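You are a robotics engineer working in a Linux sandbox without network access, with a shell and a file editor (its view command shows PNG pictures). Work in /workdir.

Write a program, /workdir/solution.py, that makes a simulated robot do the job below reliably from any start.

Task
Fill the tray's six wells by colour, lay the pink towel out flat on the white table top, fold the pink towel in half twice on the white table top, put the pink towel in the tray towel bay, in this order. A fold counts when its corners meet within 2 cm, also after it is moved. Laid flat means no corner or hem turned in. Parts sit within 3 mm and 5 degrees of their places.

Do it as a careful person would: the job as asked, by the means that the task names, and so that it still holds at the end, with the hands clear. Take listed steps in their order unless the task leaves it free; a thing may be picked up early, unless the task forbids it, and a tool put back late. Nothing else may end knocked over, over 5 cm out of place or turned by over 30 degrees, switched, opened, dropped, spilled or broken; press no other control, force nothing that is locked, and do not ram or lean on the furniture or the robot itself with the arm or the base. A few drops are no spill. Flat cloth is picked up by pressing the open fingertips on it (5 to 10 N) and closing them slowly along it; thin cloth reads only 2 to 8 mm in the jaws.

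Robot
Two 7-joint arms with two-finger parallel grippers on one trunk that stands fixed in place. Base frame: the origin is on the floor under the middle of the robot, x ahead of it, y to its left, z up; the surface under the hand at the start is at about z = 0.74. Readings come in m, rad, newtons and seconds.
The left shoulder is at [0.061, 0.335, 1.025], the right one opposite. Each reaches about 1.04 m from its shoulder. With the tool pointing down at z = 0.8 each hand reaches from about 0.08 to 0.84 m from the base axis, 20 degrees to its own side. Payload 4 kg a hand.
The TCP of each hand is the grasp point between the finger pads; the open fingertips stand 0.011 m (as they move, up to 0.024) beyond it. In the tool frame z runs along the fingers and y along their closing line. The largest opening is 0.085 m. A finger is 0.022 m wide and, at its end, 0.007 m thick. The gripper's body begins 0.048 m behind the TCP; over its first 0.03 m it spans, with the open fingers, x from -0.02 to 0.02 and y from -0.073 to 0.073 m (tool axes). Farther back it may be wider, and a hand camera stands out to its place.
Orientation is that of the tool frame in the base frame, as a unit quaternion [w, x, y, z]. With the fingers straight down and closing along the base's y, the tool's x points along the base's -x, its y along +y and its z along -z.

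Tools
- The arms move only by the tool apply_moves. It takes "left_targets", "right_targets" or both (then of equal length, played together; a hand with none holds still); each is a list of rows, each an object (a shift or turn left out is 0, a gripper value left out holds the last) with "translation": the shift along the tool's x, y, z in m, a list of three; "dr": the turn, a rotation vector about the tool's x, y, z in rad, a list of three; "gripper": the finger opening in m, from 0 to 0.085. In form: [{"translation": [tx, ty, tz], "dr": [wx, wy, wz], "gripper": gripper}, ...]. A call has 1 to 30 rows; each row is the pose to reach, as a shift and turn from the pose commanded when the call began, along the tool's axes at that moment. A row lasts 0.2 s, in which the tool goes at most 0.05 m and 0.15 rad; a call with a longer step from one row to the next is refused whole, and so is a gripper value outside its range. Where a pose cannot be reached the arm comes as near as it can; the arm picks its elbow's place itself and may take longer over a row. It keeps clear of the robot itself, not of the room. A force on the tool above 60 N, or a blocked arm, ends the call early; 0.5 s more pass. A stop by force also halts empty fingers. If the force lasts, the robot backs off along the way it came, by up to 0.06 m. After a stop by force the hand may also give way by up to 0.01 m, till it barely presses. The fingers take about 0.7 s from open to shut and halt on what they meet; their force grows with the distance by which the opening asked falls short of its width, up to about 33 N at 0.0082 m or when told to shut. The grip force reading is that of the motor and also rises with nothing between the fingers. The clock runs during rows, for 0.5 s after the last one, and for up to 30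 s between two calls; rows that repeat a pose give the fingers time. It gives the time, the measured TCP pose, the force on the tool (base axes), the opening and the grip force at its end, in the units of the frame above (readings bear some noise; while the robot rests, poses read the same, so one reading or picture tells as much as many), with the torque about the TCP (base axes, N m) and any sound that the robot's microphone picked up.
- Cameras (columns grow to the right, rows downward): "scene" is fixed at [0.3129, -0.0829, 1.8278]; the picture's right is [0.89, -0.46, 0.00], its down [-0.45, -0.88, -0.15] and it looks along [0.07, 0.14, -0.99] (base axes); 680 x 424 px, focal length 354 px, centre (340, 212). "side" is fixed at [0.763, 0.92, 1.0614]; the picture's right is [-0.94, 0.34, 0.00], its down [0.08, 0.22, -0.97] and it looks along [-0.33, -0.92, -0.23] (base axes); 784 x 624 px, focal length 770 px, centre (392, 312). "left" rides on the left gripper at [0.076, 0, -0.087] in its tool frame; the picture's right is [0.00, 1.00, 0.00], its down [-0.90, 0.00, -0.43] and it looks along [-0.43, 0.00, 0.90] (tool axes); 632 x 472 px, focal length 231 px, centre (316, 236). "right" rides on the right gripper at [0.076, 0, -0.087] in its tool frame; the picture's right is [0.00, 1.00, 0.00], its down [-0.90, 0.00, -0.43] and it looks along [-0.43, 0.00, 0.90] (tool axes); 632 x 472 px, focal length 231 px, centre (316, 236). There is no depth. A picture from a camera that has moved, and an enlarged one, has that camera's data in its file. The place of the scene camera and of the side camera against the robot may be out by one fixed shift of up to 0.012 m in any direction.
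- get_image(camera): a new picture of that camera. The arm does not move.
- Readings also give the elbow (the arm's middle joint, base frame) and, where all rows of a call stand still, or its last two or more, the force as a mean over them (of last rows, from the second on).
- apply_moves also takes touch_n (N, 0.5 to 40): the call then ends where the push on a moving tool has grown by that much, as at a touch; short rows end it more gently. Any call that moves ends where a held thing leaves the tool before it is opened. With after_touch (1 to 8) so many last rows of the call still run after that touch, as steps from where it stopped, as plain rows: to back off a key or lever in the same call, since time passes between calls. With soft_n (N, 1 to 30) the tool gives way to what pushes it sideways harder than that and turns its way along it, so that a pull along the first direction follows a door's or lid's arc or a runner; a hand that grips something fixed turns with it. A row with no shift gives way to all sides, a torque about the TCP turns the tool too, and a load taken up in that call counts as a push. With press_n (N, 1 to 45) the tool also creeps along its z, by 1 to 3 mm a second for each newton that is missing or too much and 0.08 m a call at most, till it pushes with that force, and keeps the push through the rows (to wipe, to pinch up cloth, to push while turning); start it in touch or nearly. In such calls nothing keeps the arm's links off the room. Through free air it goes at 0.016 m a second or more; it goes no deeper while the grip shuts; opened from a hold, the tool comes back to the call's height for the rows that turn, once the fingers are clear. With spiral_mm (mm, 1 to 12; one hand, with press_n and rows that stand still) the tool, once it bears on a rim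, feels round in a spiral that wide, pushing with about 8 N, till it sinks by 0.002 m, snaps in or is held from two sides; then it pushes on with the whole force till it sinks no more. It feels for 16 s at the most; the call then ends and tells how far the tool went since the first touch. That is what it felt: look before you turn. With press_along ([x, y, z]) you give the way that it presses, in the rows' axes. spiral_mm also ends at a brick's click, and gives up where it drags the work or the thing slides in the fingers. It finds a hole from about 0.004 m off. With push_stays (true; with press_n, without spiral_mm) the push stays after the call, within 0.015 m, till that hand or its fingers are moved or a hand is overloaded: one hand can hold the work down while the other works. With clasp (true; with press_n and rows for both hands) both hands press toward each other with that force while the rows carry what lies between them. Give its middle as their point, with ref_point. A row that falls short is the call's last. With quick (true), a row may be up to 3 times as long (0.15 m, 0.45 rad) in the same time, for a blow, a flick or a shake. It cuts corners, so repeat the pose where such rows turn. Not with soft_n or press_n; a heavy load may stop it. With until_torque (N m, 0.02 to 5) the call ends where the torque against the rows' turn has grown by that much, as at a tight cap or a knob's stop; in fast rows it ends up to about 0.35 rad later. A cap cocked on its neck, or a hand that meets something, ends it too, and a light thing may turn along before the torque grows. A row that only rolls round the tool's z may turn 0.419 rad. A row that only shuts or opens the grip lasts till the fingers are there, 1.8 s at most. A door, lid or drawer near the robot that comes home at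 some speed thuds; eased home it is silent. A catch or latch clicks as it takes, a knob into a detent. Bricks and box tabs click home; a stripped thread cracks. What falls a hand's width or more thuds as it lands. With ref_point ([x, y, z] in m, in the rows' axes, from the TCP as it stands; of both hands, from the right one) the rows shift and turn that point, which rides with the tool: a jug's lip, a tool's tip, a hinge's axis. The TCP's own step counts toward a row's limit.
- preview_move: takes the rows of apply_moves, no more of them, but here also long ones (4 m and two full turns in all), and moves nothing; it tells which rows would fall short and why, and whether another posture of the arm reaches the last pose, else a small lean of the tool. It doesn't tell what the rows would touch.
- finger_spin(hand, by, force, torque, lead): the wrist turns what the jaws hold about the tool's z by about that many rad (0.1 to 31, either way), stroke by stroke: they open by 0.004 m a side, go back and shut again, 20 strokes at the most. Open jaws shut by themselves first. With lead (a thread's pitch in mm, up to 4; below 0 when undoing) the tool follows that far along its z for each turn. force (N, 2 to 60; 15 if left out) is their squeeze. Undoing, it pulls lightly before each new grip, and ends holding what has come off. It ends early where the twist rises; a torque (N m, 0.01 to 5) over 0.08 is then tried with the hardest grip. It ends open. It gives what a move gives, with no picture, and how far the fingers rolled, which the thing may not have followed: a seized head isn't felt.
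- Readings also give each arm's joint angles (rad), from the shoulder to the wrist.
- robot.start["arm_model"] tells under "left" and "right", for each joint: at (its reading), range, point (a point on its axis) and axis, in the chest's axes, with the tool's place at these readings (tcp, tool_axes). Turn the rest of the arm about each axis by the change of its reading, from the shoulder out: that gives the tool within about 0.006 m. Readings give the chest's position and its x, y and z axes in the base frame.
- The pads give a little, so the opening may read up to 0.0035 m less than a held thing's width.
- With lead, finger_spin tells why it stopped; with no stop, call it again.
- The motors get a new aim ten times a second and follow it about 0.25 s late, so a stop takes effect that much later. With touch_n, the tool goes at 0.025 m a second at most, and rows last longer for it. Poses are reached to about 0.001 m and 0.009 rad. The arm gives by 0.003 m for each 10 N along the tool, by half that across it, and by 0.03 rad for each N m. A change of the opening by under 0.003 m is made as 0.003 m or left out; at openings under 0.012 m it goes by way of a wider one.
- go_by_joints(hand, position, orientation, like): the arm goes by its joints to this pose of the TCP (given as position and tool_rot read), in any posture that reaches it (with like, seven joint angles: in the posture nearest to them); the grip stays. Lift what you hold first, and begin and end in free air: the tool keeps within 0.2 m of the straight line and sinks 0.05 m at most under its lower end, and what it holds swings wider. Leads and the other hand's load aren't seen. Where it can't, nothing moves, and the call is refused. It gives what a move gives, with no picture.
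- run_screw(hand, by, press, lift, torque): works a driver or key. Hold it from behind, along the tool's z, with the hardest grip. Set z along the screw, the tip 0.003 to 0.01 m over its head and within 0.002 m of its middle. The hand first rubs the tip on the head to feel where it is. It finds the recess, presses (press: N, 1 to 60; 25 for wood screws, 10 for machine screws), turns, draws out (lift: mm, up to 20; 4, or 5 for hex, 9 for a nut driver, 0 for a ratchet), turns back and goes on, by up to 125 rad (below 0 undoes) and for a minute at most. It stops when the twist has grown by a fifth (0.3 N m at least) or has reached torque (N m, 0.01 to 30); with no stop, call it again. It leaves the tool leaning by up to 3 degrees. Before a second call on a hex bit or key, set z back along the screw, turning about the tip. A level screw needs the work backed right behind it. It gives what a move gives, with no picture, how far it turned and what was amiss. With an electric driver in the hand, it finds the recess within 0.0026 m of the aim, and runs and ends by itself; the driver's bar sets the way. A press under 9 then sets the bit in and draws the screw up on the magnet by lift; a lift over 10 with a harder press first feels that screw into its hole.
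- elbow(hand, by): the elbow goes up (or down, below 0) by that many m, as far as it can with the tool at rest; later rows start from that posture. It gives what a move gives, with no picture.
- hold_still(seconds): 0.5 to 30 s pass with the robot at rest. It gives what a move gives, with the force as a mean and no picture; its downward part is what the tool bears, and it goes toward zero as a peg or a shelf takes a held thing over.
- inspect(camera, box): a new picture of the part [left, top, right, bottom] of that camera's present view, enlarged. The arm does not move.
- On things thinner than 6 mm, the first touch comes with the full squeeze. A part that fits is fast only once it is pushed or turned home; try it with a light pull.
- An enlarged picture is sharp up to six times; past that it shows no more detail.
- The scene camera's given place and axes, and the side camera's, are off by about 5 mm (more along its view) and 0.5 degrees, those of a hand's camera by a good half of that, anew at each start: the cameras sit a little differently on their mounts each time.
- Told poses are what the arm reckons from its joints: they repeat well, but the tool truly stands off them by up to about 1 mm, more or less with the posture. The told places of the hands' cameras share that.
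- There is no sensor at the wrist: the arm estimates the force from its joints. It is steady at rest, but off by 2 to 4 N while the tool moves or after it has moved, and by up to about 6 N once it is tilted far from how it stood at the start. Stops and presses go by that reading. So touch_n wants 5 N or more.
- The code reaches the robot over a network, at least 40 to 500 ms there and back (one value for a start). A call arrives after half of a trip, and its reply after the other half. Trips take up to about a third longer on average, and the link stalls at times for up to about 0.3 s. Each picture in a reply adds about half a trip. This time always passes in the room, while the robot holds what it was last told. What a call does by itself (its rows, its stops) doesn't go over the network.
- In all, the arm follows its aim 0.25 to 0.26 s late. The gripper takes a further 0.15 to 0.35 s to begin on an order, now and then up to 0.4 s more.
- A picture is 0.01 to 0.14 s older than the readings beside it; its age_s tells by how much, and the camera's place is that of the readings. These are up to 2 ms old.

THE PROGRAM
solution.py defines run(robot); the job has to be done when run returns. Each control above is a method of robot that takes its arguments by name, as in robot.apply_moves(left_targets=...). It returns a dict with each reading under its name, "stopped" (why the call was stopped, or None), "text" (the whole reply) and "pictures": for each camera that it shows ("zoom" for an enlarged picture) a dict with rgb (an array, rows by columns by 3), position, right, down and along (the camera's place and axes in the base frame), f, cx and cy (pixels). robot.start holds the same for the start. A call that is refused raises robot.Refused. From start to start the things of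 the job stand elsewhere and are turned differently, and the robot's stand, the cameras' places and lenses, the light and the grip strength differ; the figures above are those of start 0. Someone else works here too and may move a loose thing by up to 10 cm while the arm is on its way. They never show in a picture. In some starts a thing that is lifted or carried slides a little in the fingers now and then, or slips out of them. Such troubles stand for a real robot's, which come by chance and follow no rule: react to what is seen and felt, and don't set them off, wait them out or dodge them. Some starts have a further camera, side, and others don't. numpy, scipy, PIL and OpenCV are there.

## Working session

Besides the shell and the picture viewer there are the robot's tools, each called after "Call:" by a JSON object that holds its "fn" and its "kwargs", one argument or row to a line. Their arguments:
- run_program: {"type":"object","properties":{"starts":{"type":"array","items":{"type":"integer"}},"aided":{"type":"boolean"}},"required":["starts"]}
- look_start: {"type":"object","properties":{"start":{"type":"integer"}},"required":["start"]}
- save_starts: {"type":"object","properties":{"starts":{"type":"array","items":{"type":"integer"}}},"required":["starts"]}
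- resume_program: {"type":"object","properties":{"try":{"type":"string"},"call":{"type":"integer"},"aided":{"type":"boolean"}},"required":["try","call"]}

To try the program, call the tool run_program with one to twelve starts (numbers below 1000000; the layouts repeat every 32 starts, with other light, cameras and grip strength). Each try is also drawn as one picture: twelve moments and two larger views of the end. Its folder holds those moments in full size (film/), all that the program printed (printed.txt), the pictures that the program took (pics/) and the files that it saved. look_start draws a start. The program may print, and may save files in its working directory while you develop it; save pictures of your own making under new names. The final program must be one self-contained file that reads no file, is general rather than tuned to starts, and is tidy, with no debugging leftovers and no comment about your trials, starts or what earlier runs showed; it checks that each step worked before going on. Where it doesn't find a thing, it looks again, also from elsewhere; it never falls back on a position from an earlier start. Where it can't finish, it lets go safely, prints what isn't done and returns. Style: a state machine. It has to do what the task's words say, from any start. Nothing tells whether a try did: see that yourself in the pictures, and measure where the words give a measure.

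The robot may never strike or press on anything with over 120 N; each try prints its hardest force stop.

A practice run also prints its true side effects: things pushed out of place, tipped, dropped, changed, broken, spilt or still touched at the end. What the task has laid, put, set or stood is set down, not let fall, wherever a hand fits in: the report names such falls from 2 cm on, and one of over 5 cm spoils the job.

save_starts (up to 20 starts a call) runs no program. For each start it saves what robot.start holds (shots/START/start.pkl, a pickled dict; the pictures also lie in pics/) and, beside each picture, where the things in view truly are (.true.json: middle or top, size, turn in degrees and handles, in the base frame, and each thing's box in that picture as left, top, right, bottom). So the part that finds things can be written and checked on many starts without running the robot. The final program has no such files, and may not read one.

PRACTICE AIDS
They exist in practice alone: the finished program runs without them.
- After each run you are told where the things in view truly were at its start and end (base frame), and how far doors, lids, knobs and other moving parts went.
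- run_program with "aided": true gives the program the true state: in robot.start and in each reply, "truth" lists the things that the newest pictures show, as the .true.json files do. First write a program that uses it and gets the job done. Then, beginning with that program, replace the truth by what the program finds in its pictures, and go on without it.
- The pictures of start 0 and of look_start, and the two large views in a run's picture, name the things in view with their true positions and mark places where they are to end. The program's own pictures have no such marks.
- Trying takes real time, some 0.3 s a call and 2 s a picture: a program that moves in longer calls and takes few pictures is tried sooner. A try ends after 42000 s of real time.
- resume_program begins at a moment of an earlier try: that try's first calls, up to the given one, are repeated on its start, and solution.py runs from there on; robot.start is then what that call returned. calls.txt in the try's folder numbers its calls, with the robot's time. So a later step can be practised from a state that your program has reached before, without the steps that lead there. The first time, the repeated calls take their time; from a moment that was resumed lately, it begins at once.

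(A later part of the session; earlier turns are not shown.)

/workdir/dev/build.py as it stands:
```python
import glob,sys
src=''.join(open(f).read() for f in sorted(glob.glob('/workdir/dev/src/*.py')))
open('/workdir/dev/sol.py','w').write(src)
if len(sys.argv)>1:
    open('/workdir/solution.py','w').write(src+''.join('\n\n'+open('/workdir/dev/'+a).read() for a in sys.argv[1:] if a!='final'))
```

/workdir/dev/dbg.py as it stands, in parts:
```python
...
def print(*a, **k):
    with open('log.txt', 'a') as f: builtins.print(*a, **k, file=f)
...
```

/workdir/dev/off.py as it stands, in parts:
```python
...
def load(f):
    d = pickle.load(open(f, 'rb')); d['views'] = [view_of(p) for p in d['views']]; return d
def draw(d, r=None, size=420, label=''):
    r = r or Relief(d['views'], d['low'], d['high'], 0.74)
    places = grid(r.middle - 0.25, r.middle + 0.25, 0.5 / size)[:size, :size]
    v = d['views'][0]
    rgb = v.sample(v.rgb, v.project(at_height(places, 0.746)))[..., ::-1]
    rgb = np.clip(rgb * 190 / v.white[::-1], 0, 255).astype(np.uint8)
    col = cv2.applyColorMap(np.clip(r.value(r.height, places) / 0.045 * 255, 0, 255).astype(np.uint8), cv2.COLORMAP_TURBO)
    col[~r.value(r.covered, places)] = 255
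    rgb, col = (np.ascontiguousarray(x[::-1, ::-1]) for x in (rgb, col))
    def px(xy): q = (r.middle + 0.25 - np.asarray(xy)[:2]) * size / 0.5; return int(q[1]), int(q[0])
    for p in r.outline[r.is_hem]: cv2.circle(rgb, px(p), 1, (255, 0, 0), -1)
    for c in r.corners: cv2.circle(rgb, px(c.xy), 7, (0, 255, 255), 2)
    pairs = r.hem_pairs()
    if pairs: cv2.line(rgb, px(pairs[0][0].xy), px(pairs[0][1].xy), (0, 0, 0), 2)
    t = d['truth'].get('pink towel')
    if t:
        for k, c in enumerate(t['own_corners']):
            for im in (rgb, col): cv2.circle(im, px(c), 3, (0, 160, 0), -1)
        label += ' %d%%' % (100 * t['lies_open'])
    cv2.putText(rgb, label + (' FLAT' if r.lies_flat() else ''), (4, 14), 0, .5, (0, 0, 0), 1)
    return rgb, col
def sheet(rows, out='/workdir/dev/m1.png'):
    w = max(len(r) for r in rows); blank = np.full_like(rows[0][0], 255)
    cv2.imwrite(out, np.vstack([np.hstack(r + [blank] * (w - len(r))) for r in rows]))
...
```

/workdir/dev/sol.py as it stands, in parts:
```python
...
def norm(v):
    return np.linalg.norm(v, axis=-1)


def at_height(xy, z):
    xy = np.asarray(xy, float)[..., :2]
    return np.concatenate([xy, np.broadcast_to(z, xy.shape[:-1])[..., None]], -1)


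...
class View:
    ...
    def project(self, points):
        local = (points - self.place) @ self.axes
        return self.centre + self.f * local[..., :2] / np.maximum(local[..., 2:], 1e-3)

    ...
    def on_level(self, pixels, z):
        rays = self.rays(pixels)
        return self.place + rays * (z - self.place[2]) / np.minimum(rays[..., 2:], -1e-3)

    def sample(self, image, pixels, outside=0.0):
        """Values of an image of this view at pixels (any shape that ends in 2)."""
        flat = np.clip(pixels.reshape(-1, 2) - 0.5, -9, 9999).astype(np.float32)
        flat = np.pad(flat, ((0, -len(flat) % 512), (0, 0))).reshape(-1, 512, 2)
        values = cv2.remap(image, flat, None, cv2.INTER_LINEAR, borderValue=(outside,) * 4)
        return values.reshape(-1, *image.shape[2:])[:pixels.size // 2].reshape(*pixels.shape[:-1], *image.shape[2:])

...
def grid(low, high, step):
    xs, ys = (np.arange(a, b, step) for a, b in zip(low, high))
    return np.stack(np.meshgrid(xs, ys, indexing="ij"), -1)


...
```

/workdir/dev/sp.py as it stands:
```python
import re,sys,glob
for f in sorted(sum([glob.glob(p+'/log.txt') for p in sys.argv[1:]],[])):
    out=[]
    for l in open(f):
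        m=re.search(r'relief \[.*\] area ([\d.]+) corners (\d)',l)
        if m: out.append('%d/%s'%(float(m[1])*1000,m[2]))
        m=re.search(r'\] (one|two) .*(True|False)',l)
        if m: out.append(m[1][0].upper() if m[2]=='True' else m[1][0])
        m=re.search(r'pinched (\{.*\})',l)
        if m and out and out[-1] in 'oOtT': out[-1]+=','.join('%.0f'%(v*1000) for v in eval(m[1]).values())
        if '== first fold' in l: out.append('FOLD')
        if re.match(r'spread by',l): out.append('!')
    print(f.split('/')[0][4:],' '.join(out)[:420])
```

Call:
{"fn": "run_program", "kwargs": {
  "starts": [0,1,2,3,5,6,7,8,10,11,12,13],
  "aided": true
}}

```text
start 0: the program ran to its end; ended at 1265 s after 957 calls; force stops 0; side effects: none; picture: runs/053_start0/film.png
truly, at the start (base frame, m): green mask cup middle [0.521, 0.371, 0.763], turned -109.0 degrees; orange scrub pot middle [0.536, 0.263, 0.765], turned -120.0 degrees; blue toner flask middle [0.519, 0.06, 0.783], turned -178.0 degrees; black charcoal tub middle [0.4, 0.101, 0.766], turned 156.0 degrees; red balm stick middle [0.407, 0.015, 0.771], turned -91.0 degrees; purple face roller middle [0.727, 0.457, 0.796], turned 141.0 degrees; pink towel middle [0.701, 0.247, 0.758], its own corners [[0.716, 0.259, 0.743], [0.82, 0.229, 0.743], [0.614, 0.176, 0.743], [0.686, 0.359, 0.748]], 37% lying open; white table top top [0.558, -0.206, 0.74], turned 90.0 degrees; tray towel bay top [0.34, 0.275, 0.745], turned 90.0 degrees; roller holder middle [0.598, 0.444, 0.753], turned -90.0 degrees; facial tray middle [0.34, 0.319, 0.752], turned -90.0 degrees
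truly, at the end (base frame, m): green mask cup middle [0.414, 0.424, 0.768], turned -94.0 degrees; orange scrub pot middle [0.352, 0.443, 0.77], turned -89.0 degrees; blue toner flask middle [0.31, 0.4, 0.788], turned -177.0 degrees; black charcoal tub middle [0.254, 0.417, 0.771], turned -129.0 degrees; red balm stick middle [0.292, 0.449, 0.776], turned 43.0 degrees; purple face roller middle [0.362, 0.394, 0.801], turned -165.0 degrees; pink towel middle [0.482, -0.025, 0.754], its own corners [[0.648, 0.108, 0.743], [0.487, 0.06, 0.755], [0.283, -0.126, 0.744], [0.509, -0.045, 0.743]], 40% lying open; white table top top [0.558, -0.206, 0.74], turned 90.0 degrees; tray towel bay top [0.34, 0.275, 0.745], turned 90.0 degrees; facial tray middle [0.34, 0.319, 0.752], turned -90.0 degrees; roller holder middle [0.598, 0.444, 0.753], turned -90.0 degrees

start 1: the program ran to its end; ended at 1334 s after 895 calls; force stops 0; side effects: none; picture: runs/053_start1/film.png
truly, at the start (base frame, m): green mask cup middle [0.557, 0.434, 0.763], turned 33.0 degrees; orange scrub pot middle [0.748, 0.481, 0.765], turned 139.0 degrees; blue toner flask middle [0.663, 0.136, 0.783], turned 2.0 degrees; black charcoal tub middle [0.411, -0.031, 0.766], turned 137.0 degrees; red balm stick middle [0.607, 0.006, 0.771], turned 175.0 degrees; purple face roller middle [0.552, 0.197, 0.796], turned 123.0 degrees; pink towel middle [0.802, 0.269, 0.759], its own corners [[0.818, 0.274, 0.743], [0.916, 0.231, 0.748], [0.69, 0.198, 0.743], [0.779, 0.394, 0.744]], 37% lying open; white table top top [0.608, -0.206, 0.74], turned 90.0 degrees; tray towel bay top [0.39, 0.275, 0.745], turned 90.0 degrees; facial tray middle [0.39, 0.319, 0.752], turned -90.0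 degrees; roller holder middle [0.648, 0.444, 0.753], turned -90.0 degrees
truly, at the end (base frame, m): green mask cup middle [0.463, 0.424, 0.768], turned 33.0 degrees; orange scrub pot middle [0.401, 0.443, 0.77], turned 138.0 degrees; blue toner flask middle [0.36, 0.401, 0.788], turned 2.0 degrees; black charcoal tub middle [0.305, 0.417, 0.771], turned -163.0 degrees; red balm stick middle [0.341, 0.45, 0.776], turned -95.0 degrees; purple face roller middle [0.412, 0.395, 0.801], turned -165.0 degrees; pink towel middle [0.526, -0.021, 0.747], its own corners [[0.598, 0.135, 0.744], [0.604, 0.125, 0.753], [0.597, -0.174, 0.751], [0.605, -0.17, 0.743]], 50% lying open; white table top top [0.608, -0.206, 0.74], turned 90.0 degrees; tray towel bay top [0.39, 0.275, 0.745], turned 90.0 degrees; facial tray middle [0.39, 0.319, 0.752], turned -90.0 degrees; roller holder middle [0.648, 0.444, 0.753], turned -90.0 degrees

start 2: the program ran to its end; ended at 1258 s after 873 calls; force stops 0; side effects: none; picture: runs/053_start2/film.png
truly, at the start (base frame, m): green mask cup middle [0.526, 0.431, 0.763], turned -87.0 degrees; orange scrub pot middle [0.551, 0.327, 0.765], turned 77.0 degrees; blue toner flask middle [0.341, 0.08, 0.783], turned 14.0 degrees; black charcoal tub middle [0.594, 0.09, 0.766], turned 93.0 degrees; red balm stick middle [0.507, 0.145, 0.771], turned 171.0 degrees; purple face roller middle [0.556, 0.195, 0.796], turned -64.0 degrees; pink towel middle [0.714, 0.217, 0.758], its own corners [[0.73, 0.227, 0.743], [0.829, 0.185, 0.749], [0.621, 0.145, 0.743], [0.685, 0.343, 0.743]], 37% lying open; white table top top [0.558, -0.206, 0.74], turned 90.0 degrees; tray towel bay top [0.34, 0.275, 0.745], turned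 90.0 degrees; roller holder middle [0.598, 0.444, 0.753], turned -90.0 degrees; facial tray middle [0.34, 0.319, 0.752], turned -90.0 degrees
truly, at the end (base frame, m): green mask cup middle [0.413, 0.425, 0.768], turned -86.0 degrees; orange scrub pot middle [0.351, 0.443, 0.77], turned 93.0 degrees; blue toner flask middle [0.31, 0.401, 0.788], turned 28.0 degrees; black charcoal tub middle [0.255, 0.418, 0.771], turned -145.0 degrees; red balm stick middle [0.291, 0.45, 0.776], turned -178.0 degrees; purple face roller middle [0.361, 0.395, 0.801], turned 15.0 degrees; pink towel middle [0.43, -0.039, 0.765], its own corners [[0.467, -0.059, 0.743], [0.313, -0.06, 0.743], [0.516, -0.057, 0.747], [0.466, -0.056, 0.769]], 24% lying open; white table top top [0.558, -0.206, 0.74], turned 90.0 degrees; tray towel bay top [0.34, 0.275, 0.745], turned 90.0 degrees; facial tray middle [0.34, 0.319, 0.752], turned -90.0 degrees; roller holder middle [0.598, 0.444, 0.753], turned -90.0 degrees

start 3: the program ran to its end; ended at 1261 s after 898 calls; force stops 0; side effects: none; picture: runs/053_start3/film.png
truly, at the start (base frame, m): green mask cup middle [0.511, 0.274, 0.763], turned -94.0 degrees; orange scrub pot middle [0.58, 0.265, 0.765], turned -85.0 degrees; blue toner flask middle [0.761, 0.356, 0.783], turned 35.0 degrees; black charcoal tub middle [0.499, -0.05, 0.766], turned 168.0 degrees; red balm stick middle [0.525, 0.207, 0.771], turned -36.0 degrees; purple face roller middle [0.403, -0.033, 0.796], turned 44.0 degrees; pink towel middle [0.743, 0.14, 0.759], its own corners [[0.757, 0.147, 0.743], [0.849, 0.086, 0.748], [0.616, 0.049, 0.743], [0.734, 0.268, 0.744]], 36% lying open; white table top top [0.558, -0.306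, 0.74], turned 90.0 degrees; tray towel bay top [0.34, 0.175, 0.745], turned 90.0 degrees; facial tray middle [0.34, 0.219, 0.752], turned -90.0 degrees; roller holder middle [0.598, 0.344, 0.753], turned -90.0 degrees
truly, at the end (base frame, m): green mask cup middle [0.414, 0.324, 0.768], turned -94.0 degrees; orange scrub pot middle [0.352, 0.344, 0.77], turned -69.0 degrees; blue toner flask middle [0.31, 0.301, 0.788], turned 4.0 degrees; black charcoal tub middle [0.256, 0.317, 0.771], turned 145.0 degrees; red balm stick middle [0.291, 0.35, 0.776], turned 24.0 degrees; purple face roller middle [0.363, 0.295, 0.801], turned 180.0 degrees; pink towel middle [0.522, -0.133, 0.747], its own corners [[0.602, -0.291, 0.751], [0.598, -0.287, 0.743], [0.593, 0.028, 0.743], [0.596, 0.02, 0.752]], 51% lying open; white table top top [0.558, -0.306, 0.74], turned 90.0 degrees; tray towel bay top [0.34, 0.175, 0.745], turned 90.0 degrees; facial tray middle [0.34, 0.219, 0.752], turned -90.0 degrees; roller holder middle [0.598, 0.344, 0.753], turned -90.0 degrees

start 5: the program ran to its end; ended at 1278 s after 914 calls; force stops 0; side effects: none; picture: runs/053_start5/film.png
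truly, at the start (base frame, m): green mask cup middle [0.543, 0.45, 0.763], turned 83.0 degrees; orange scrub pot middle [0.578, 0.367, 0.765], turned -115.0 degrees; blue toner flask middle [0.578, 0.236, 0.783], turned 80.0 degrees; black charcoal tub middle [0.567, 0.003, 0.766], turned 43.0 degrees; red balm stick middle [0.704, 0.155, 0.771], turned -126.0 degrees; purple face roller middle [0.61, 0.452, 0.796], turned -130.0 degrees; pink towel middle [0.78, 0.25, 0.759], its own corners [[0.798, 0.26, 0.743], [0.884, 0.192, 0.748], [0.644, 0.157, 0.743], [0.786, 0.38, 0.743]], 38% lying open; white table top top [0.608, -0.206, 0.74], turned 90.0 degrees; tray towel bay top [0.39, 0.275, 0.745], turned 90.0 degrees; facial tray middle [0.39, 0.319, 0.752], turned -90.0 degrees; roller holder middle [0.648, 0.444, 0.753], turned -90.0 degrees
truly, at the end (base frame, m): green mask cup middle [0.464, 0.424, 0.768], turned 82.0 degrees; orange scrub pot middle [0.402, 0.443, 0.77], turned -116.0 degrees; blue toner flask middle [0.36, 0.401, 0.788], turned 65.0 degrees; black charcoal tub middle [0.305, 0.416, 0.771], turned 103.0 degrees; red balm stick middle [0.342, 0.449, 0.776], turned -19.0 degrees; purple face roller middle [0.412, 0.394, 0.801], turned -165.0 degrees; pink towel middle [0.454, -0.074, 0.766], its own corners [[0.457, -0.074, 0.742], [0.429, -0.043, 0.743], [0.334, -0.125, 0.743], [0.408, -0.068, 0.743]], 24% lying open; white table top top [0.608, -0.206, 0.74], turned 90.0 degrees; tray towel bay top [0.39, 0.275, 0.745], turned 90.0 degrees; folded grey t-shirt middle [0.462, -0.74, 0.769], turned -89.0 degrees; folded grey t-shirt middle [0.479, -0.735, 0.749], turned -91.0 degrees

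start 6: the program ran to its end; ended at 1276 s after 907 calls; force stops 0; side effects: none; picture: runs/053_start6/film.png
truly, at the start (base frame, m): green mask cup middle [0.497, 0.355, 0.763], turned -88.0 degrees; orange scrub pot middle [0.496, 0.273, 0.765], turned -115.0 degrees; blue toner flask middle [0.565, 0.095, 0.783], turned -26.0 degrees; black charcoal tub middle [0.632, -0.067, 0.766], turned 56.0 degrees; red balm stick middle [0.593, 0.023, 0.771], turned 32.0 degrees; purple face roller middle [0.766, 0.399, 0.796], turned -25.0 degrees; pink towel middle [0.757, 0.215, 0.758], its own corners [[0.773, 0.225, 0.743], [0.871, 0.178, 0.744], [0.646, 0.14, 0.743], [0.733, 0.34, 0.744]], 37% lying open; white table top top [0.558, -0.256, 0.74], turned 90.0 degrees; tray towel bay top [0.34, 0.225, 0.745], turned 90.0 degrees; roller holder middle [0.598, 0.394, 0.753], turned -90.0 degrees; facial tray middle [0.34, 0.269, 0.752], turned -90.0 degrees
truly, at the end (base frame, m): green mask cup middle [0.414, 0.373, 0.768], turned -89.0 degrees; orange scrub pot middle [0.352, 0.393, 0.77], turned -68.0 degrees; blue toner flask middle [0.31, 0.35, 0.788], turned -25.0 degrees; black charcoal tub middle [0.255, 0.366, 0.771], turned -156.0 degrees; red balm stick middle [0.292, 0.399, 0.776], turned 122.0 degrees; purple face roller middle [0.361, 0.344, 0.801], turned 0.0 degrees; pink towel middle [0.468, -0.116, 0.751], its own corners [[0.349, -0.156, 0.743], [0.639, -0.078, 0.743], [0.597, -0.095, 0.743], [0.341, -0.206, 0.743]], 43% lying open; white table top top [0.558, -0.256, 0.74], turned 90.0 degrees; tray towel bay top [0.34, 0.224, 0.745], turned 90.0 degrees; folded grey t-shirt middle [0.412, -0.79, 0.769],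 turned -89.0 degrees; folded grey t-shirt middle [0.429, -0.785, 0.749], turned -91.0 degrees

start 7: the program ran to its end; ended at 1279 s after 872 calls; force stops 0; side effects: none; picture: runs/053_start7/film.png
truly, at the start (base frame, m): green mask cup middle [0.575, 0.258, 0.763], turned -115.0 degrees; orange scrub pot middle [0.594, 0.17, 0.765], turned -65.0 degrees; blue toner flask middle [0.631, -0.052, 0.783], turned 108.0 degrees; black charcoal tub middle [0.457, -0.136, 0.766], turned 30.0 degrees; red balm stick middle [0.545, 0.098, 0.771], turned 125.0 degrees; purple face roller middle [0.801, 0.312, 0.796], turned -161.0 degrees; pink towel middle [0.772, 0.115, 0.761], its own corners [[0.772, 0.142, 0.743], [0.883, 0.087, 0.746], [0.681, 0.032, 0.743], [0.745, 0.233, 0.753]], 29% lying open; white table top top [0.608, -0.306, 0.74], turned 90.0 degrees; tray towel bay top [0.39, 0.175, 0.745], turned 90.0 degrees; facial tray middle [0.39, 0.219, 0.752], turned -90.0 degrees; roller holder middle [0.648, 0.343, 0.753], turned -90.0 degrees
truly, at the end (base frame, m): green mask cup middle [0.464, 0.323, 0.768], turned -100.0 degrees; orange scrub pot middle [0.402, 0.342, 0.77], turned -34.0 degrees; blue toner flask middle [0.36, 0.301, 0.788], turned 109.0 degrees; black charcoal tub middle [0.305, 0.317, 0.771], turned 75.0 degrees; red balm stick middle [0.343, 0.349, 0.776], turned -175.0 degrees; purple face roller middle [0.412, 0.295, 0.801], turned 180.0 degrees; pink towel middle [0.445, -0.132, 0.751], its own corners [[0.597, -0.04, 0.752], [0.541, -0.028, 0.746], [0.468, -0.258, 0.756], [0.409, -0.229, 0.743]], 43% lying open; white table top top [0.608, -0.306, 0.74], turned 90.0 degrees; tray towel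 bay top [0.39, 0.175, 0.745], turned 90.0 degrees; folded grey t-shirt middle [0.462, -0.84, 0.769], turned -89.0 degrees; folded grey t-shirt middle [0.479, -0.835, 0.749], turned -91.0 degrees

start 8: the program ran to its end; ended at 284 s after 180 calls; force stops 0; side effects: none; picture: runs/053_start8/film.png
truly, at the start (base frame, m): green mask cup middle [0.614, 0.389, 0.763], turned 172.0 degrees; orange scrub pot middle [0.619, 0.221, 0.765], turned 102.0 degrees; blue toner flask middle [0.459, -0.008, 0.783], turned 112.0 degrees; black charcoal tub middle [0.595, 0.311, 0.766], turned -44.0 degrees; red balm stick middle [0.642, 0.118, 0.771], turned -128.0 degrees; purple face roller middle [0.582, -0.029, 0.796], turned -175.0 degrees; pink towel middle [0.826, 0.206, 0.758], its own corners [[0.84, 0.214, 0.743], [0.938, 0.172, 0.746], [0.719, 0.104, 0.743], [0.79, 0.337, 0.743]], 37% lying open; white table top top [0.658, -0.256, 0.74], turned 90.0 degrees; tray towel bay top [0.44, 0.225, 0.745], turned 90.0 degrees; facial tray middle [0.44, 0.269, 0.752], turned -90.0 degrees; roller holder middle [0.698, 0.394, 0.753], turned -90.0 degrees
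truly, at the end (base frame, m): green mask cup middle [0.512, 0.375, 0.768], turned 145.0 degrees; orange scrub pot middle [0.45, 0.393, 0.77], turned 117.0 degrees; blue toner flask middle [0.477, 0.278, 0.759], turned 92.0 degrees; black charcoal tub middle [0.354, 0.366, 0.771], turned -28.0 degrees; red balm stick middle [0.391, 0.399, 0.776], turned -98.0 degrees; purple face roller middle [0.461, 0.345, 0.801], turned 180.0 degrees; pink towel middle [0.826, 0.206, 0.758], its own corners [[0.84, 0.214, 0.743], [0.938, 0.172, 0.746], [0.719, 0.104, 0.743], [0.79, 0.337, 0.743]], 37% lying open; white table top top [0.658, -0.256, 0.74], turned 90.0 degrees; tray towel bay top [0.439, 0.225, 0.745], turned 90.0 degrees; facial tray middle [0.439, 0.269, 0.752], turned -90.0 degrees; folded grey t-shirt middle [0.512, -0.79, 0.769], turned -89.0 degrees

start 10: the program ran to its end; ended at 1282 s after 923 calls; force stops 0; side effects: none; picture: runs/053_start10/film.png
truly, at the start (base frame, m): green mask cup middle [0.57, 0.508, 0.763], turned -27.0 degrees; orange scrub pot middle [0.576, 0.41, 0.765], turned -97.0 degrees; blue toner flask middle [0.68, 0.08, 0.783], turned -98.0 degrees; black charcoal tub middle [0.703, 0.149, 0.766], turned -10.0 degrees; red balm stick middle [0.455, 0.131, 0.771], turned -160.0 degrees; purple face roller middle [0.856, 0.376, 0.796], turned 173.0 degrees; pink towel middle [0.765, 0.29, 0.759], its own corners [[0.777, 0.297, 0.743], [0.878, 0.254, 0.746], [0.652, 0.203, 0.743], [0.741, 0.417, 0.744]], 36% lying open; white table top top [0.608, -0.156, 0.74], turned 90.0 degrees; tray towel bay top [0.39, 0.325, 0.745], turned 90.0 degrees; facial tray middle [0.39, 0.369, 0.752], turned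 -90.0 degrees; roller holder middle [0.648, 0.493, 0.753], turned -90.0 degrees
truly, at the end (base frame, m): green mask cup middle [0.463, 0.474, 0.768], turned -26.0 degrees; orange scrub pot middle [0.402, 0.493, 0.77], turned -82.0 degrees; blue toner flask middle [0.359, 0.451, 0.788], turned -112.0 degrees; black charcoal tub middle [0.304, 0.466, 0.771], turned 80.0 degrees; red balm stick middle [0.341, 0.498, 0.776], turned -99.0 degrees; purple face roller middle [0.412, 0.445, 0.801], turned 180.0 degrees; pink towel middle [0.577, -0.017, 0.755], its own corners [[0.465, -0.111, 0.743], [0.555, 0.011, 0.77], [0.61, 0.062, 0.743], [0.497, -0.125, 0.743]], 28% lying open; white table top top [0.608, -0.156, 0.74], turned 90.0 degrees; tray towel bay top [0.39, 0.325, 0.745], turned 90.0 degrees; folded grey t-shirt middle [0.462, -0.69, 0.769], turned -89.0 degrees; folded grey t-shirt middle [0.479, -0.685, 0.749], turned -91.0 degrees; facial tray middle [0.39, 0.369, 0.752], turned -90.0 degrees; roller holder middle [0.648, 0.493, 0.753], turned -90.0 degrees

start 11: the program ran to its end; ended at 1277 s after 829 calls; force stops 0; side effects: none; picture: runs/053_start11/film.png
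truly, at the start (base frame, m): green mask cup middle [0.629, 0.208, 0.763], turned -115.0 degrees; orange scrub pot middle [0.619, 0.062, 0.765], turned 146.0 degrees; blue toner flask middle [0.672, -0.014, 0.783], turned 91.0 degrees; black charcoal tub middle [0.634, 0.132, 0.766], turned -161.0 degrees; red balm stick middle [0.567, -0.111, 0.771], turned 12.0 degrees; purple face roller middle [0.734, 0.315, 0.8], turned -71.0 degrees; pink towel middle [0.801, 0.131, 0.759], its own corners [[0.809, 0.145, 0.743], [0.913, 0.095, 0.748], [0.702, 0.005, 0.743], [0.768, 0.261, 0.744]], 36% lying open; white table top top [0.658, -0.356, 0.74], turned 90.0 degrees; tray towel bay top [0.44, 0.125, 0.745], turned 90.0 degrees; facial tray middle [0.44, 0.169, 0.752], turned -90.0 degrees
truly, at the end (base frame, m): green mask cup middle [0.515, 0.274, 0.768], turned -116.0 degrees; orange scrub pot middle [0.452, 0.292, 0.77], turned -170.0 degrees; blue toner flask middle [0.411, 0.251, 0.788], turned 46.0 degrees; black charcoal tub middle [0.355, 0.266, 0.771], turned -131.0 degrees; red balm stick middle [0.392, 0.299, 0.776], turned 71.0 degrees; purple face roller middle [0.462, 0.245, 0.801], turned -15.0 degrees; pink towel middle [0.476, -0.187, 0.743], its own corners [[0.628, -0.029, 0.743], [0.634, -0.345, 0.748], [0.322, -0.346, 0.743], [0.32, -0.038, 0.751]], 98% lying open; white table top top [0.658, -0.356, 0.74], turned 90.0 degrees; tray towel bay top [0.44, 0.125, 0.745], turned 90.0 degrees; facial tray middle [0.44, 0.169, 0.752], turned -90.0 degrees

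start 12: the program ran to its end; ended at 1253 s after 689 calls; force stops 0; side effects: none; picture: runs/053_start12/film.png
truly, at the start (base frame, m): green mask cup middle [0.504, 0.393, 0.763], turned -90.0 degrees; orange scrub pot middle [0.569, 0.311, 0.765], turned -40.0 degrees; blue toner flask middle [0.569, 0.08, 0.783], turned 176.0 degrees; black charcoal tub middle [0.46, -0.049, 0.766], turned 107.0 degrees; red balm stick middle [0.501, 0.251, 0.771], turned 82.0 degrees; purple face roller middle [0.664, 0.414, 0.796], turned -84.0 degrees; pink towel middle [0.728, 0.181, 0.759], its own corners [[0.739, 0.187, 0.743], [0.842, 0.149, 0.748], [0.622, 0.072, 0.743], [0.695, 0.309, 0.743]], 37% lying open; white table top top [0.558, -0.256, 0.74], turned 90.0 degrees; tray towel bay top [0.34, 0.225, 0.745], turned 90.0 degrees; roller holder middle [0.598, 0.394, 0.753], turned -90.0 degrees; facial tray middle [0.34, 0.269, 0.752], turned -90.0 degrees
truly, at the end (base frame, m): green mask cup middle [0.414, 0.374, 0.768], turned -104.0 degrees; orange scrub pot middle [0.352, 0.393, 0.77], turned -25.0 degrees; blue toner flask middle [0.31, 0.35, 0.788], turned 176.0 degrees; black charcoal tub middle [0.255, 0.367, 0.771], turned 167.0 degrees; red balm stick middle [0.291, 0.399, 0.776], turned 127.0 degrees; purple face roller middle [0.362, 0.345, 0.801], turned 180.0 degrees; pink towel middle [0.494, -0.06, 0.753], its own corners [[0.557, 0.084, 0.743], [0.586, -0.178, 0.747], [0.605, -0.164, 0.748], [0.39, -0.015, 0.743]], 46% lying open; white table top top [0.558, -0.256, 0.74], turned 90.0 degrees; tray towel bay top [0.34, 0.225, 0.745], turned 90.0 degrees; facial tray middle [0.34, 0.269, 0.752], turned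 -90.0 degrees; roller holder middle [0.598, 0.394, 0.753], turned -90.0 degrees

start 13: the program ran to its end; ended at 1397 s after 811 calls; force stops 0; side effects: none; picture: runs/053_start13/film.png
truly, at the start (base frame, m): green mask cup middle [0.566, 0.438, 0.763], turned -95.0 degrees; orange scrub pot middle [0.612, 0.349, 0.765], turned 128.0 degrees; blue toner flask middle [0.517, 0.057, 0.783], turned -87.0 degrees; black charcoal tub middle [0.58, 0.269, 0.766], turned 64.0 degrees; red balm stick middle [0.487, 0.005, 0.771], turned -134.0 degrees; purple face roller middle [0.729, 0.458, 0.796], turned -23.0 degrees; pink towel middle [0.798, 0.235, 0.759], its own corners [[0.811, 0.245, 0.743], [0.913, 0.222, 0.753], [0.701, 0.142, 0.743], [0.79, 0.338, 0.757]], 32% lying open; white table top top [0.608, -0.206, 0.74], turned 90.0 degrees; tray towel bay top [0.39, 0.275, 0.745], turned 90.0 degrees; facial tray middle [0.39, 0.319, 0.752], turned -90.0 degrees; roller holder middle [0.648, 0.443, 0.753], turned -90.0 degrees
truly, at the end (base frame, m): green mask cup middle [0.463, 0.423, 0.768], turned -95.0 degrees; orange scrub pot middle [0.402, 0.443, 0.77], turned 142.0 degrees; blue toner flask middle [0.36, 0.401, 0.788], turned -87.0 degrees; black charcoal tub middle [0.305, 0.417, 0.771], turned 61.0 degrees; red balm stick middle [0.341, 0.449, 0.776], turned -10.0 degrees; purple face roller middle [0.411, 0.394, 0.801], turned 15.0 degrees; pink towel middle [0.528, -0.099, 0.755], its own corners [[0.592, -0.176, 0.753], [0.596, -0.177, 0.747], [0.601, -0.17, 0.743], [0.591, -0.151, 0.795]], 25% lying open; white table top top [0.608, -0.206, 0.74], turned 90.0 degrees; tray towel bay top [0.39, 0.275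, 0.745], turned 90.0 degrees; folded grey t-shirt middle [0.462, -0.74, 0.769], turned -89.0 degrees; folded grey t-shirt middle [0.479, -0.735, 0.749], turned -91.0 degrees
```

```bash
cd /workdir/runs; python3 ../dev/sp.py '053_*' | cut -c1-330; cat > ../dev/f2.py <<'EOF'
import re,sys,glob,numpy as np
np.set_printoptions(precision=0,suppress=True,linewidth=200)
def tl(l):
    t=l.split(); return {t[i]:np.array(t[i+1:i+4],float) for i in range(3,19,4)}, l.split('|')[1].split()
F=lambda v:'%3.0f,%3.0f'%tuple(v[:2])
for f in sorted(sum([glob.glob(p+'/log.txt') for p in sys.argv[1:]],[])):
    T={};n=0;name=f.split('/')[0][9:]
    for l in open(f):
        if 'TELL' in l and 'Tr' in l: T[l.split()[1]]=tl(l)
        if '== match corners' in l: n+=1
        if '== first fold' in l: n=0;T={}
        if re.match(r'(first|check first|compare|match|second|stow|check bay)[a-z ]*:',l): print(name,'   ',n,l.strip()[:100])
        if 'packet corners' in l: pk=l
        m=re.search(r'\]\] ([\d.]+)$',l)
        if m: gap=float(m[1])
        if 'PARAMS' in l and 'end2' in T:
            c=T['end2'][0]; P=np.array([c[k][:2] for k in ('Br','Tr','Bl','Tl')]); P=np.c_[-P[:,1],P[:,0]]
            P-=P[:2].mean(0); g=np.linalg.norm(P[:,None]-P,axis=-1).max()
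            p=T['pinched2'][0]; dl=p['Tl']-p['Bl']; t=T['top2'][0]
            print(name.ljust(2),'n',n,l.split('PARAMS')[1].strip().ljust(20),'w',T['pinched2'][1][-1],'dR',F(P[1]-P[0]),'dL',F(P[3]-P[2]),'mean',F(P[2:].mean(0)),'Bl',F(P[2]),'z',c['Bl'][2],c['Tl'][2],'GAP %.0f'%g,'est %.0f'%gap,'Rmoved',F(c['Br']-t['Br']))
        if 'TELL stowed' in l:
            c=T['stowed'][0]; P=np.array([c[k][:2] for k in ('Br','Tr','Bl','Tl')]); print(name,'   stowed GAP %.0f'%np.linalg.norm(P[:,None]-P,axis=-1).max(),T['pinched3'][1])
EOF
python3 ../dev/f2.py '053_*'
```

```text
0  n 2 0.058 (0.1, 0.108)   w w10.5 dR   8,  1 dL   9, 12 mean  14, -4 Bl  10,-10 z 29.0 4.0 GAP 23 est 17 Rmoved   1,  0
0     1 second fold: a move was stopped: out of reach
1  n 1 0.058 (0.1, 0.108)   w w8.0 dR   3, -1 dL  18, -7 mean  18,  5 Bl   8,  8 z 23.0 9.0 GAP 28 est 27 Rmoved   0,  0
1     1 second fold: the pinch has not caught both layers
10 n 1 0.058 (0.1, 0.108)   w w9.6 dR   2, -9 dL  14,  2 mean  16, -2 Bl   9, -4 z 20.0 10.0 GAP 25 est 19 Rmoved   1,  0
10     4 compare corners: the first fold's corners do not meet
10 n 2 0.058 (0.1, 0.108)   w w8.1 dR   8,  0 dL   9,  0 mean   4,  6 Bl   0,  6 z 20.0 13.0 GAP 14 est 20 Rmoved   0, -1
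10     2 stow: the pinch has not caught all four layers
11 n 1 0.058 (0.1, 0.108)   w w10.3 dR   8,  1 dL  38, -2 mean  -9,  0 Bl -28,  2 z 48.0 26.0 GAP 38 est 27 Rmoved   0,  0
12     1 second fold: the pinch has not caught both layers
13 n 1 0.058 (0.1, 0.108)   w w8.6 dR   4, -2 dL  10, 15 mean  12, -4 Bl   7,-11 z 26.0 4.0 GAP 19 est 17 Rmoved   0,  0
13 n 1 0.052 (0.1, 0.108)   w w9.4 dR   8, -5 dL  47, -3 mean  -6,  2 Bl -30,  4 z 47.0 23.0 GAP 47 est 37 Rmoved   0,  0
13     1 stow: the pinch has not caught all four layers
13 n 1 0.064 (0.12, 0.11)   w w8.2 dR   8, -6 dL  32,  6 mean  -8,  2 Bl -24, -1 z 48.0 11.0 GAP 33 est 30 Rmoved   0,  0
13     1 stow: the pinch has not caught all four layers
2     1 second fold: the pinch has not caught both layers
2     1 second fold: a move was stopped: out of reach
3     2 second fold: the pinch has not caught both layers
3     4 compare corners: the first fold's corners do not meet
3     1 second fold: a move was stopped: out of reach
5  n 1 0.058 (0.1, 0.108)   w w8.3 dR  10,  0 dL  10,  6 mean   5,  3 Bl   0,  0 z 22.0 15.0 GAP 16 est 17 Rmoved   0,  0
5     4 compare corners: the first fold's corners do not meet
5  n 1 0.052 (0.1, 0.108)   w w8.0 dR  10, -2 dL   7,  7 mean  12, -0 Bl   9, -4 z 19.0 8.0 GAP 21 est 23 Rmoved   0,  1
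5     1 stow: the pinch has not caught all four layers
6  n 1 0.058 (0.1, 0.108)   w w8.4 dR   9, -6 dL 103, 13 mean -38,  6 Bl -90,  0 z 36.0 8.0 GAP 104 est 92 Rmoved   0,  0
6  n 1 0.052 (0.12, 0.11)   w w8.0 dR   9, -6 dL  14,  2 mean  22,  6 Bl  14,  5 z 16.0 10.0 GAP 33 est 34 Rmoved   0,  0
6  n 1 0.052 (0.1, 0.108)   w w10.0 dR   9, -5 dL   6,  3 mean   8,  8 Bl   6,  6 z 17.0 9.0 GAP 17 est 24 Rmoved   1,  0
6     1 stow: the pinch has not caught all four layers
7  n 1 0.058 (0.1, 0.108)   w w7.9 dR   6, -1 dL  11,  3 mean  12, 10 Bl   6,  8 z 18.0 13.0 GAP 23 est 21 Rmoved   0,  0
7     0 check first fold: a move was stopped: out of reachTraceback (most recent call last):
  File "/workdir/runs/../dev/sp.py", line 10, in <module>
    if m and out and out[-1] in 'oOtT': out[-1]+=','.join('%.0f'%(v*1000) for v in eval(m[1]).values())
                                                                                   ~~~~^^^^^^
  File "<string>", line 1
    {'left': 0.0043} {'left': np.float64(-0.6)}
                     ^
SyntaxError: invalid syntax
```

```bash
cd /workdir/runs; sed -i "s/pinched (\\\\{.\*\\\\})/pinched (\\\\{.*?\\\\})/" ../dev/sp.py; python3 ../dev/sp.py '053_*' | cut -c1-330; grep -h "TELL pinched3" 053*/log.txt | cut -c20-; echo; grep -h -B1 "not caught both" 053*/log.txt | grep TELL | cut -c20-; echo; grep -h -B2 "fold: a move was stopped: out of reach" 053*/log.txt | grep REACH | cut -c1-330; grep -h -A1 "TELL pinched1" 053*/log.txt | grep -o 'w[0-9.]*' | sort | uniq -c | awk '{printf "%s:%s ",$2,$1}'; echo; grep -c "VISION MISS" 053*/log.txt | cut -d: -f2 | xargs; grep -h HOOK 053*/log.txt | wc -l
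```

```text
start0 37/0 o4 45/2 T4,4 80/2 t4,0 ! 84/1 t4,3 99/4 FOLD 27/0 t7,7 38/0 o ! 38/0 o4 ! 29/0 o5 33/0 o3 46/1 O ! 46/1 o4 48/2 T0,3 ! 48/2 t4,3 100/4 FOLD 50/0 o ! 50/0 o5 38/1 O4 ! 33/0 o4 ! 22/1 O4 38/0 o ! 38/0 o4 ! 20/0 o5 ! 26/1 O0 ! 27/1 o4 ! 19/0 o3 33/0 o6 ! 24/1 O3 ! 25/0 o4 33/1 O4 38/0 o ! 38/0 o !
start1 38/0 o3 42/2 T3,3 41/0 o4 44/1 t4,2 69/2 T2,3 ! 36/1 t2,4 73/0 t0,3 92/3 T2,4 100/4 FOLD 28/0 t5,5 40/0 o2 50/0 o3 58/0 o4 48/1 O4 41/2 O3 46/0 o3 44/0 o4 44/0 o3 41/1 t3,3 67/3 T2,2 ! 39/3 O3 43/2 O3 47/2 O3 38/1 t2,3 52/0 t4,0 ! 54/2 t4,5 97/2 t2,4 99/4 FOLD
start10 37/1 O2 ! 25/0 o3 43/1 O4 39/0 o4 47/1 t4,4 66/3 T2,3 100/4 FOLD 27/0 t5,6 30/0 o3 45/1 O3 37/1 O3 54/2 t4,3 59/1 t3,3 97/2 t2,4 98/4 FOLD 42/1 T2,6 55/1 t4,3 99/4 FOLD 26/0 o4 34/0 o4 37/0 o5
start11 37/1 O4 51/0 t0,4 77/2 T4,4 99/4 FOLD 25/0 t4,7 42/0 o4 51/1 O3 38/0 o4 46/3 t3,5 66/3 O3 50/1 t2,3 ! 45/1 O4 44/1 t4,0 ! 44/1 O4 44/0 o3 59/2 t4,4 71/3 O4 70/2 t4,3 60/2 t4,3 58/2 O3 70/2 t4,3 60/3 O2 50/1 O3 63/2 t4,3 69/2 O3 52/1 t4,4 61/1 t4,4
start12 37/1 O4 40/0 o3 38/1 O4 55/1 t4,3 68/3 T0,4 100/4 FOLD 50/0 o5 32/0 o3 31/0 o5 33/0 o0 ! 33/0 o4 28/0 o0 ! 30/0 o4 37/1 O4 38/1 O4 41/0 o5 30/0 o3 38/0 o5 45/0 o4 44/0 o2 ! 21/0 o2
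start13 33/0 o4 51/1 t4,4 99/3 FOLD 27/0 t9,9 29/0 o0 49/1 t0,3 ! 49/1 O4 45/1 O8 41/1 O4 42/2 t3,4 61/3 T3,3 100/3 FOLD 24/0 o6 25/0 o4 50/2 t4,4 77/3 T0,3 99/2 t4,5 100/4 FOLD
start2 37/0 o4 57/0 o3 47/1 t2,4 72/2 T2,3 100/3 FOLD 49/0 o4 48/0 t3,0 ! 49/2 T3,6 95/2 T4,3 100/2 FOLD 50/0 o ! 50/0 o3 ! 26/1 O ! 26/0 o3 42/1 t ! 42/0 t ! 42/0 o ! 42/1 o ! 42/1 o ! 42/0 o4 42/2 T4,4 ! 49/2 T4,4 ! 44/0 o0 38/0 o5 34/0 o5 34/0 o3 38/0 o4 40/2 O3 36/0 o4 ! 27/0 o5 ! 24/0 o !
start3 36/1 O2 38/1 O8 57/2 t4,3 62/3 T3,2 89/2 T3,3 99/4 FOLD 49/0 o7 35/1 O4 41/1 O4 35/2 t4,0 ! 35/2 O4 35/1 O4 33/0 o4 ! 21/0 o12 28/0 o3 ! 29/1 t3,0 ! 30/1 O3 64/1 t3,4 86/3 T0,4 99/4 FOLD 42/1 T4,3 100/4 FOLD
start5 38/1 O4 55/1 t4,4 73/2 t4,3 99/4 FOLD 27/0 t4,6 30/0 o4 47/0 o9 42/2 O3 58/1 t3,3 63/2 T3,3 96/3 T3,4 98/4 FOLD 49/2 T4,3 99/4 FOLD 27/0 o4 26/0 o0 36/0 o4 38/0 o6 39/0 o5 44/0 o3 40/0 o3
start6 37/1 O4 56/1 t5,4 99/3 FOLD 27/0 t0,7 ! 26/0 o9 26/1 O4 50/2 t4,4 41/2 O3 45/2 O5 47/2 O7 60/2 t4,3 86/3 T3,3 100/4 FOLD 28/0 t6,8 39/0 o6 33/0 o5 53/1 t4,3 62/2 T4,4 92/3 T4,4 100/4 FOLD 27/0 o3 39/0 o5
start7 28/0 o7 39/0 o4 42/1 t3,4 97/4 FOLD 28/0 t3,8 41/0 o4 47/0 t4,4 70/2 T ! 70/2 t ! 70/2 t3,4 76/2 T ! 76/2 t ! 76/2 t ! 76/2 t4,4 89/3 T3,7 99/3 FOLD 51/0 o5 ! 20/0 o9 24/0 o6 26/0 o4 24/0 o2 ! 33/0 o4 43/0 o6 36/0 o5 38/0 o4 ! 34/1 O4 ! 30/0 o3 38/0 o ! 38/0 o6
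start8 
0 Tr 611 -179 11 Tl 617 -173 14 Bl 617 -157 20 Br 614 -172 3 | 563 -136 w8.3 361 -660 w40.0
5 Tr 603 -178 12 Tl 589 -185 22 Bl 600 -116 37 Br 608 -171 3 | 557 -141 w10.9 360 -660 w40.2
9 Tr 593 -185 8 Tl 585 -184 14 Bl 569 -161 44 Br 600 -179 3 | 550 -145 w9.0 360 -660 w40.2
9 Tr 603 -177 6 Tl 607 -188 9 Bl 600 -170 21 Br 607 -168 3 | 553 -138 w3.8 360 -661 w40.0
8 Tr 604 -230 8 Tl 611 -234 12 Bl 605 -229 20 Br 610 -221 4 | 359 560 w40.8 558 -192 w10.8

3 Tr 595 -177 10 Tl 593 116 11 Bl 596 117 6 Br 604 -171 3 | 361 560 w39.9 552 87 w6.5
3 Tr 592 -226 16 Tl 587 56 11 Bl 591 60 3 Br 598 -221 9 | 358 559 w40.0 543 32 w6.0
5 Tr 595 -178 14 Tl 600 105 12 Bl 598 114 4 Br 606 -173 3 | 360 560 w40.3 552 85 w6.4
1 Tr 603 -268 18 Tl 610 7 16 Bl 611 12 3 Br 597 -259 3 | 360 560 w39.6 563 -14 w7.2

   REACH 602 ['right hand out of reach, approached as far as the arm can: row 15 (row 15: joint 1 at its end (1 is at the shoulder); short by 0.006 m and 0.052 rad)']
   REACH 459 ['right hand out of reach, approached as far as the arm can: row 15 (row 15: joint 1 at its end (1 is at the shoulder); short by 0.004 m and 0.035 rad)']
   REACH 898 ['right hand out of reach, approached as far as the arm can: row 6 (row 6: joint 1 at its end (1 is at the shoulder); short by 0.01 m and 0.0 rad)']
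   REACH 565 ['right hand out of reach, approached as far as the arm can: row 15 (row 15: joint 1 at its end (1 is at the shoulder); short by 0.006 m and 0.0 rad)']
w2.3:7 w2.4:1 w2.5:1 w2.6:2 w2.7:8 w2.8:2 w2.9:18 w3.1:5 w3.2:10 w3.5:3 w3.6:3 w3.9:3 w4.0:3 w4.1:1 w4.3:2 w4.5:1 w4.8:2 
2 0 5 0 0 1 0 7 5 1 2 0
229
```

```bash
cd /workdir/runs; cat 053*/log.txt | grep -E '^[a-z][a-z ]+: ' | sed -E 's/row [0-9]+/row N/g' | cut -c1-120 | sort | uniq -c | sort -rn; grep -h REACH 053*/log.txt | sed -E 's/.*\[.(left|right) hand[^(]*\(row [0-9]+: ([^;(]*).*/\1 \2/' | sort | uniq -c | sort -rn; grep -c REACH 053*/log.txt | cut -d: -f2 | xargs; python3 - <<'EOF'
import pickle
s=pickle.load(open('/workdir/shots/0/start.pkl','rb'))
for h in ('left','right'):
    m=s['arm_model'][h]; print(h,m['range'],m['axis'][:2],m['point'][:4])
EOF
grep -B3 -A3 -m1 "joint 1" 053_start2/log.txt | cut -c1-200; ls 053_start2 | grep -v pkl
```

```text
     29 spread by one: a move was stopped: out of reach
     10 spread by two: a move was stopped: out of reach
      9 put down: a move was stopped: out of reach
      9 check second fold: the second fold's corners do not meet
      8 survey: no part is in sight
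      5 stow: the pinch has not caught all four layers
      5 spread by two: a move was stopped: stopped in row N (right hand): the held thing left the tool; the commanded pose is no
      5 spread by two: a move was stopped: stopped in row N (left hand): the held thing left the tool; the commanded pose is now
      4 second fold: the pinch has not caught both layers
      3 second fold: a move was stopped: out of reach
      3 compare corners: the first fold's corners do not meet
      2 spread by one: the left hand has no hold on the towel
      2 spread by one: a move was stopped: stopped in row N (right hand): the held thing left the tool; the commanded pose is no
      2 spread by one: a move was stopped: stopped in row N (left hand): the held thing left the tool; the commanded pose is now
      1 spread by two: the right hand has no hold on the towel
      1 grasp: the purple part's outline is not clear
      1 grasp: the black part's outline is not clear
      1 grasp: the black part is no longer where it was
      1 check first fold: a move was stopped: out of reach
      1 carry: a move was stopped: stopped in row N (left hand): the held thing left the tool; the commanded pose is now the mea
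     55 right joint 1 at its end 
      6 right joint 1, 6 at its end 
      3 left the arm would meet the other arm
29 0 0 3 0 0 19 3 0 0 10 0
left [[-3.05433, 3.05433], [-2.19911, 2.19911], [-3.05433, 3.05433], [0.03491, 2.53073], [-3.05433, 3.05433], [-2.04204, 2.04204], [-3.05433, 3.05433]] [[0.0, 0.0, -1.0], [0.2198, 0.9756, 0.0]] [[0.06, 0.33, -0.1284], [0.0612, 0.3352, 0.0], [0.1672, 0.3179, 0.181], [0.2753, 0.2896, 0.3594]]
right [[-3.05433, 3.05433], [-2.19911, 2.19911], [-3.05433, 3.05433], [0.03491, 2.53073], [-3.05433, 3.05433], [-2.04204, 2.04204], [-3.05433, 3.05433]] [[0.0, 0.0, 1.0], [-0.3942, 0.919, 0.0]] [[0.06, -0.33, -0.1284], [0.0621, -0.3349, 0.0], [0.1553, -0.3019, 0.1858], [0.2419, -0.2582, 0.3726]]
[ 640.7] pairs [[ 9.3227  4.0956]
 [ 6.5227 -5.6956]]
[ 640.7] == second fold purple
   REACH 459 ['right hand out of reach, approached as far as the arm can: row 15 (row 15: joint 1 at its end (1 is at the shoulder); short by 0.004 m and 0.035 rad)']
second fold: a move was stopped: out of reach
[ 645.5] == put down purple
[ 645.5] == look at towel purple
calls.txt
film
film.png
log.txt
pics
printed.txt
solution.py
```

```bash
cd /workdir/dev; python3 build.py; cat > t16.py <<'EOF'
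from off import *
ims=[]
for run in sorted(glob.glob(sys.argv[1])):
    fs=sorted(glob.glob(run+'/k*.pkl'),key=lambda f:int(f.split('/k')[-1].split('_')[0]))
    for i,f in enumerate(fs):
        if 'corner' in f and pickle.load(open(f,'rb'))['layers']==4 and i+1<len(fs):
            d=load(fs[i+1]); v=d['views'][0]; c=np.array(d['truth']['pink towel']['own_corners']); m=d['folder']['stack']+[-0.06,0.06]
            places=grid(m-0.12,m+0.12,0.24/300)[:300,:300]
            rgb=v.sample(v.rgb,v.project(at_height(places,0.76)))[...,::-1]
            rgb=np.ascontiguousarray(np.clip(rgb*200/v.white[::-1],0,255).astype(np.uint8)[::-1,::-1])
            for k,j in d['ids'].items():
                q=(m+0.12-v.on_level(v.project(c[j]),0.76)[:2])*300/0.24; cv2.circle(rgb,(int(q[1]),int(q[0])),2,dict(Bl=(0,0,255),Tl=(0,160,0),Br=(255,0,0),Tr=(0,0,0))[k],-1)
            cv2.putText(rgb,run.split('start')[1]+' '+fs[i+1].split('/')[-1][:4]+' c%d'%d['call'],(4,14),0,.5,(0,0,0),1); ims.append(rgb)
sheet([ims[i:i+5] for i in range(0,len(ims),5)])
EOF
python3 t16.py '../runs/053_*'
```

```text
(no output)
```

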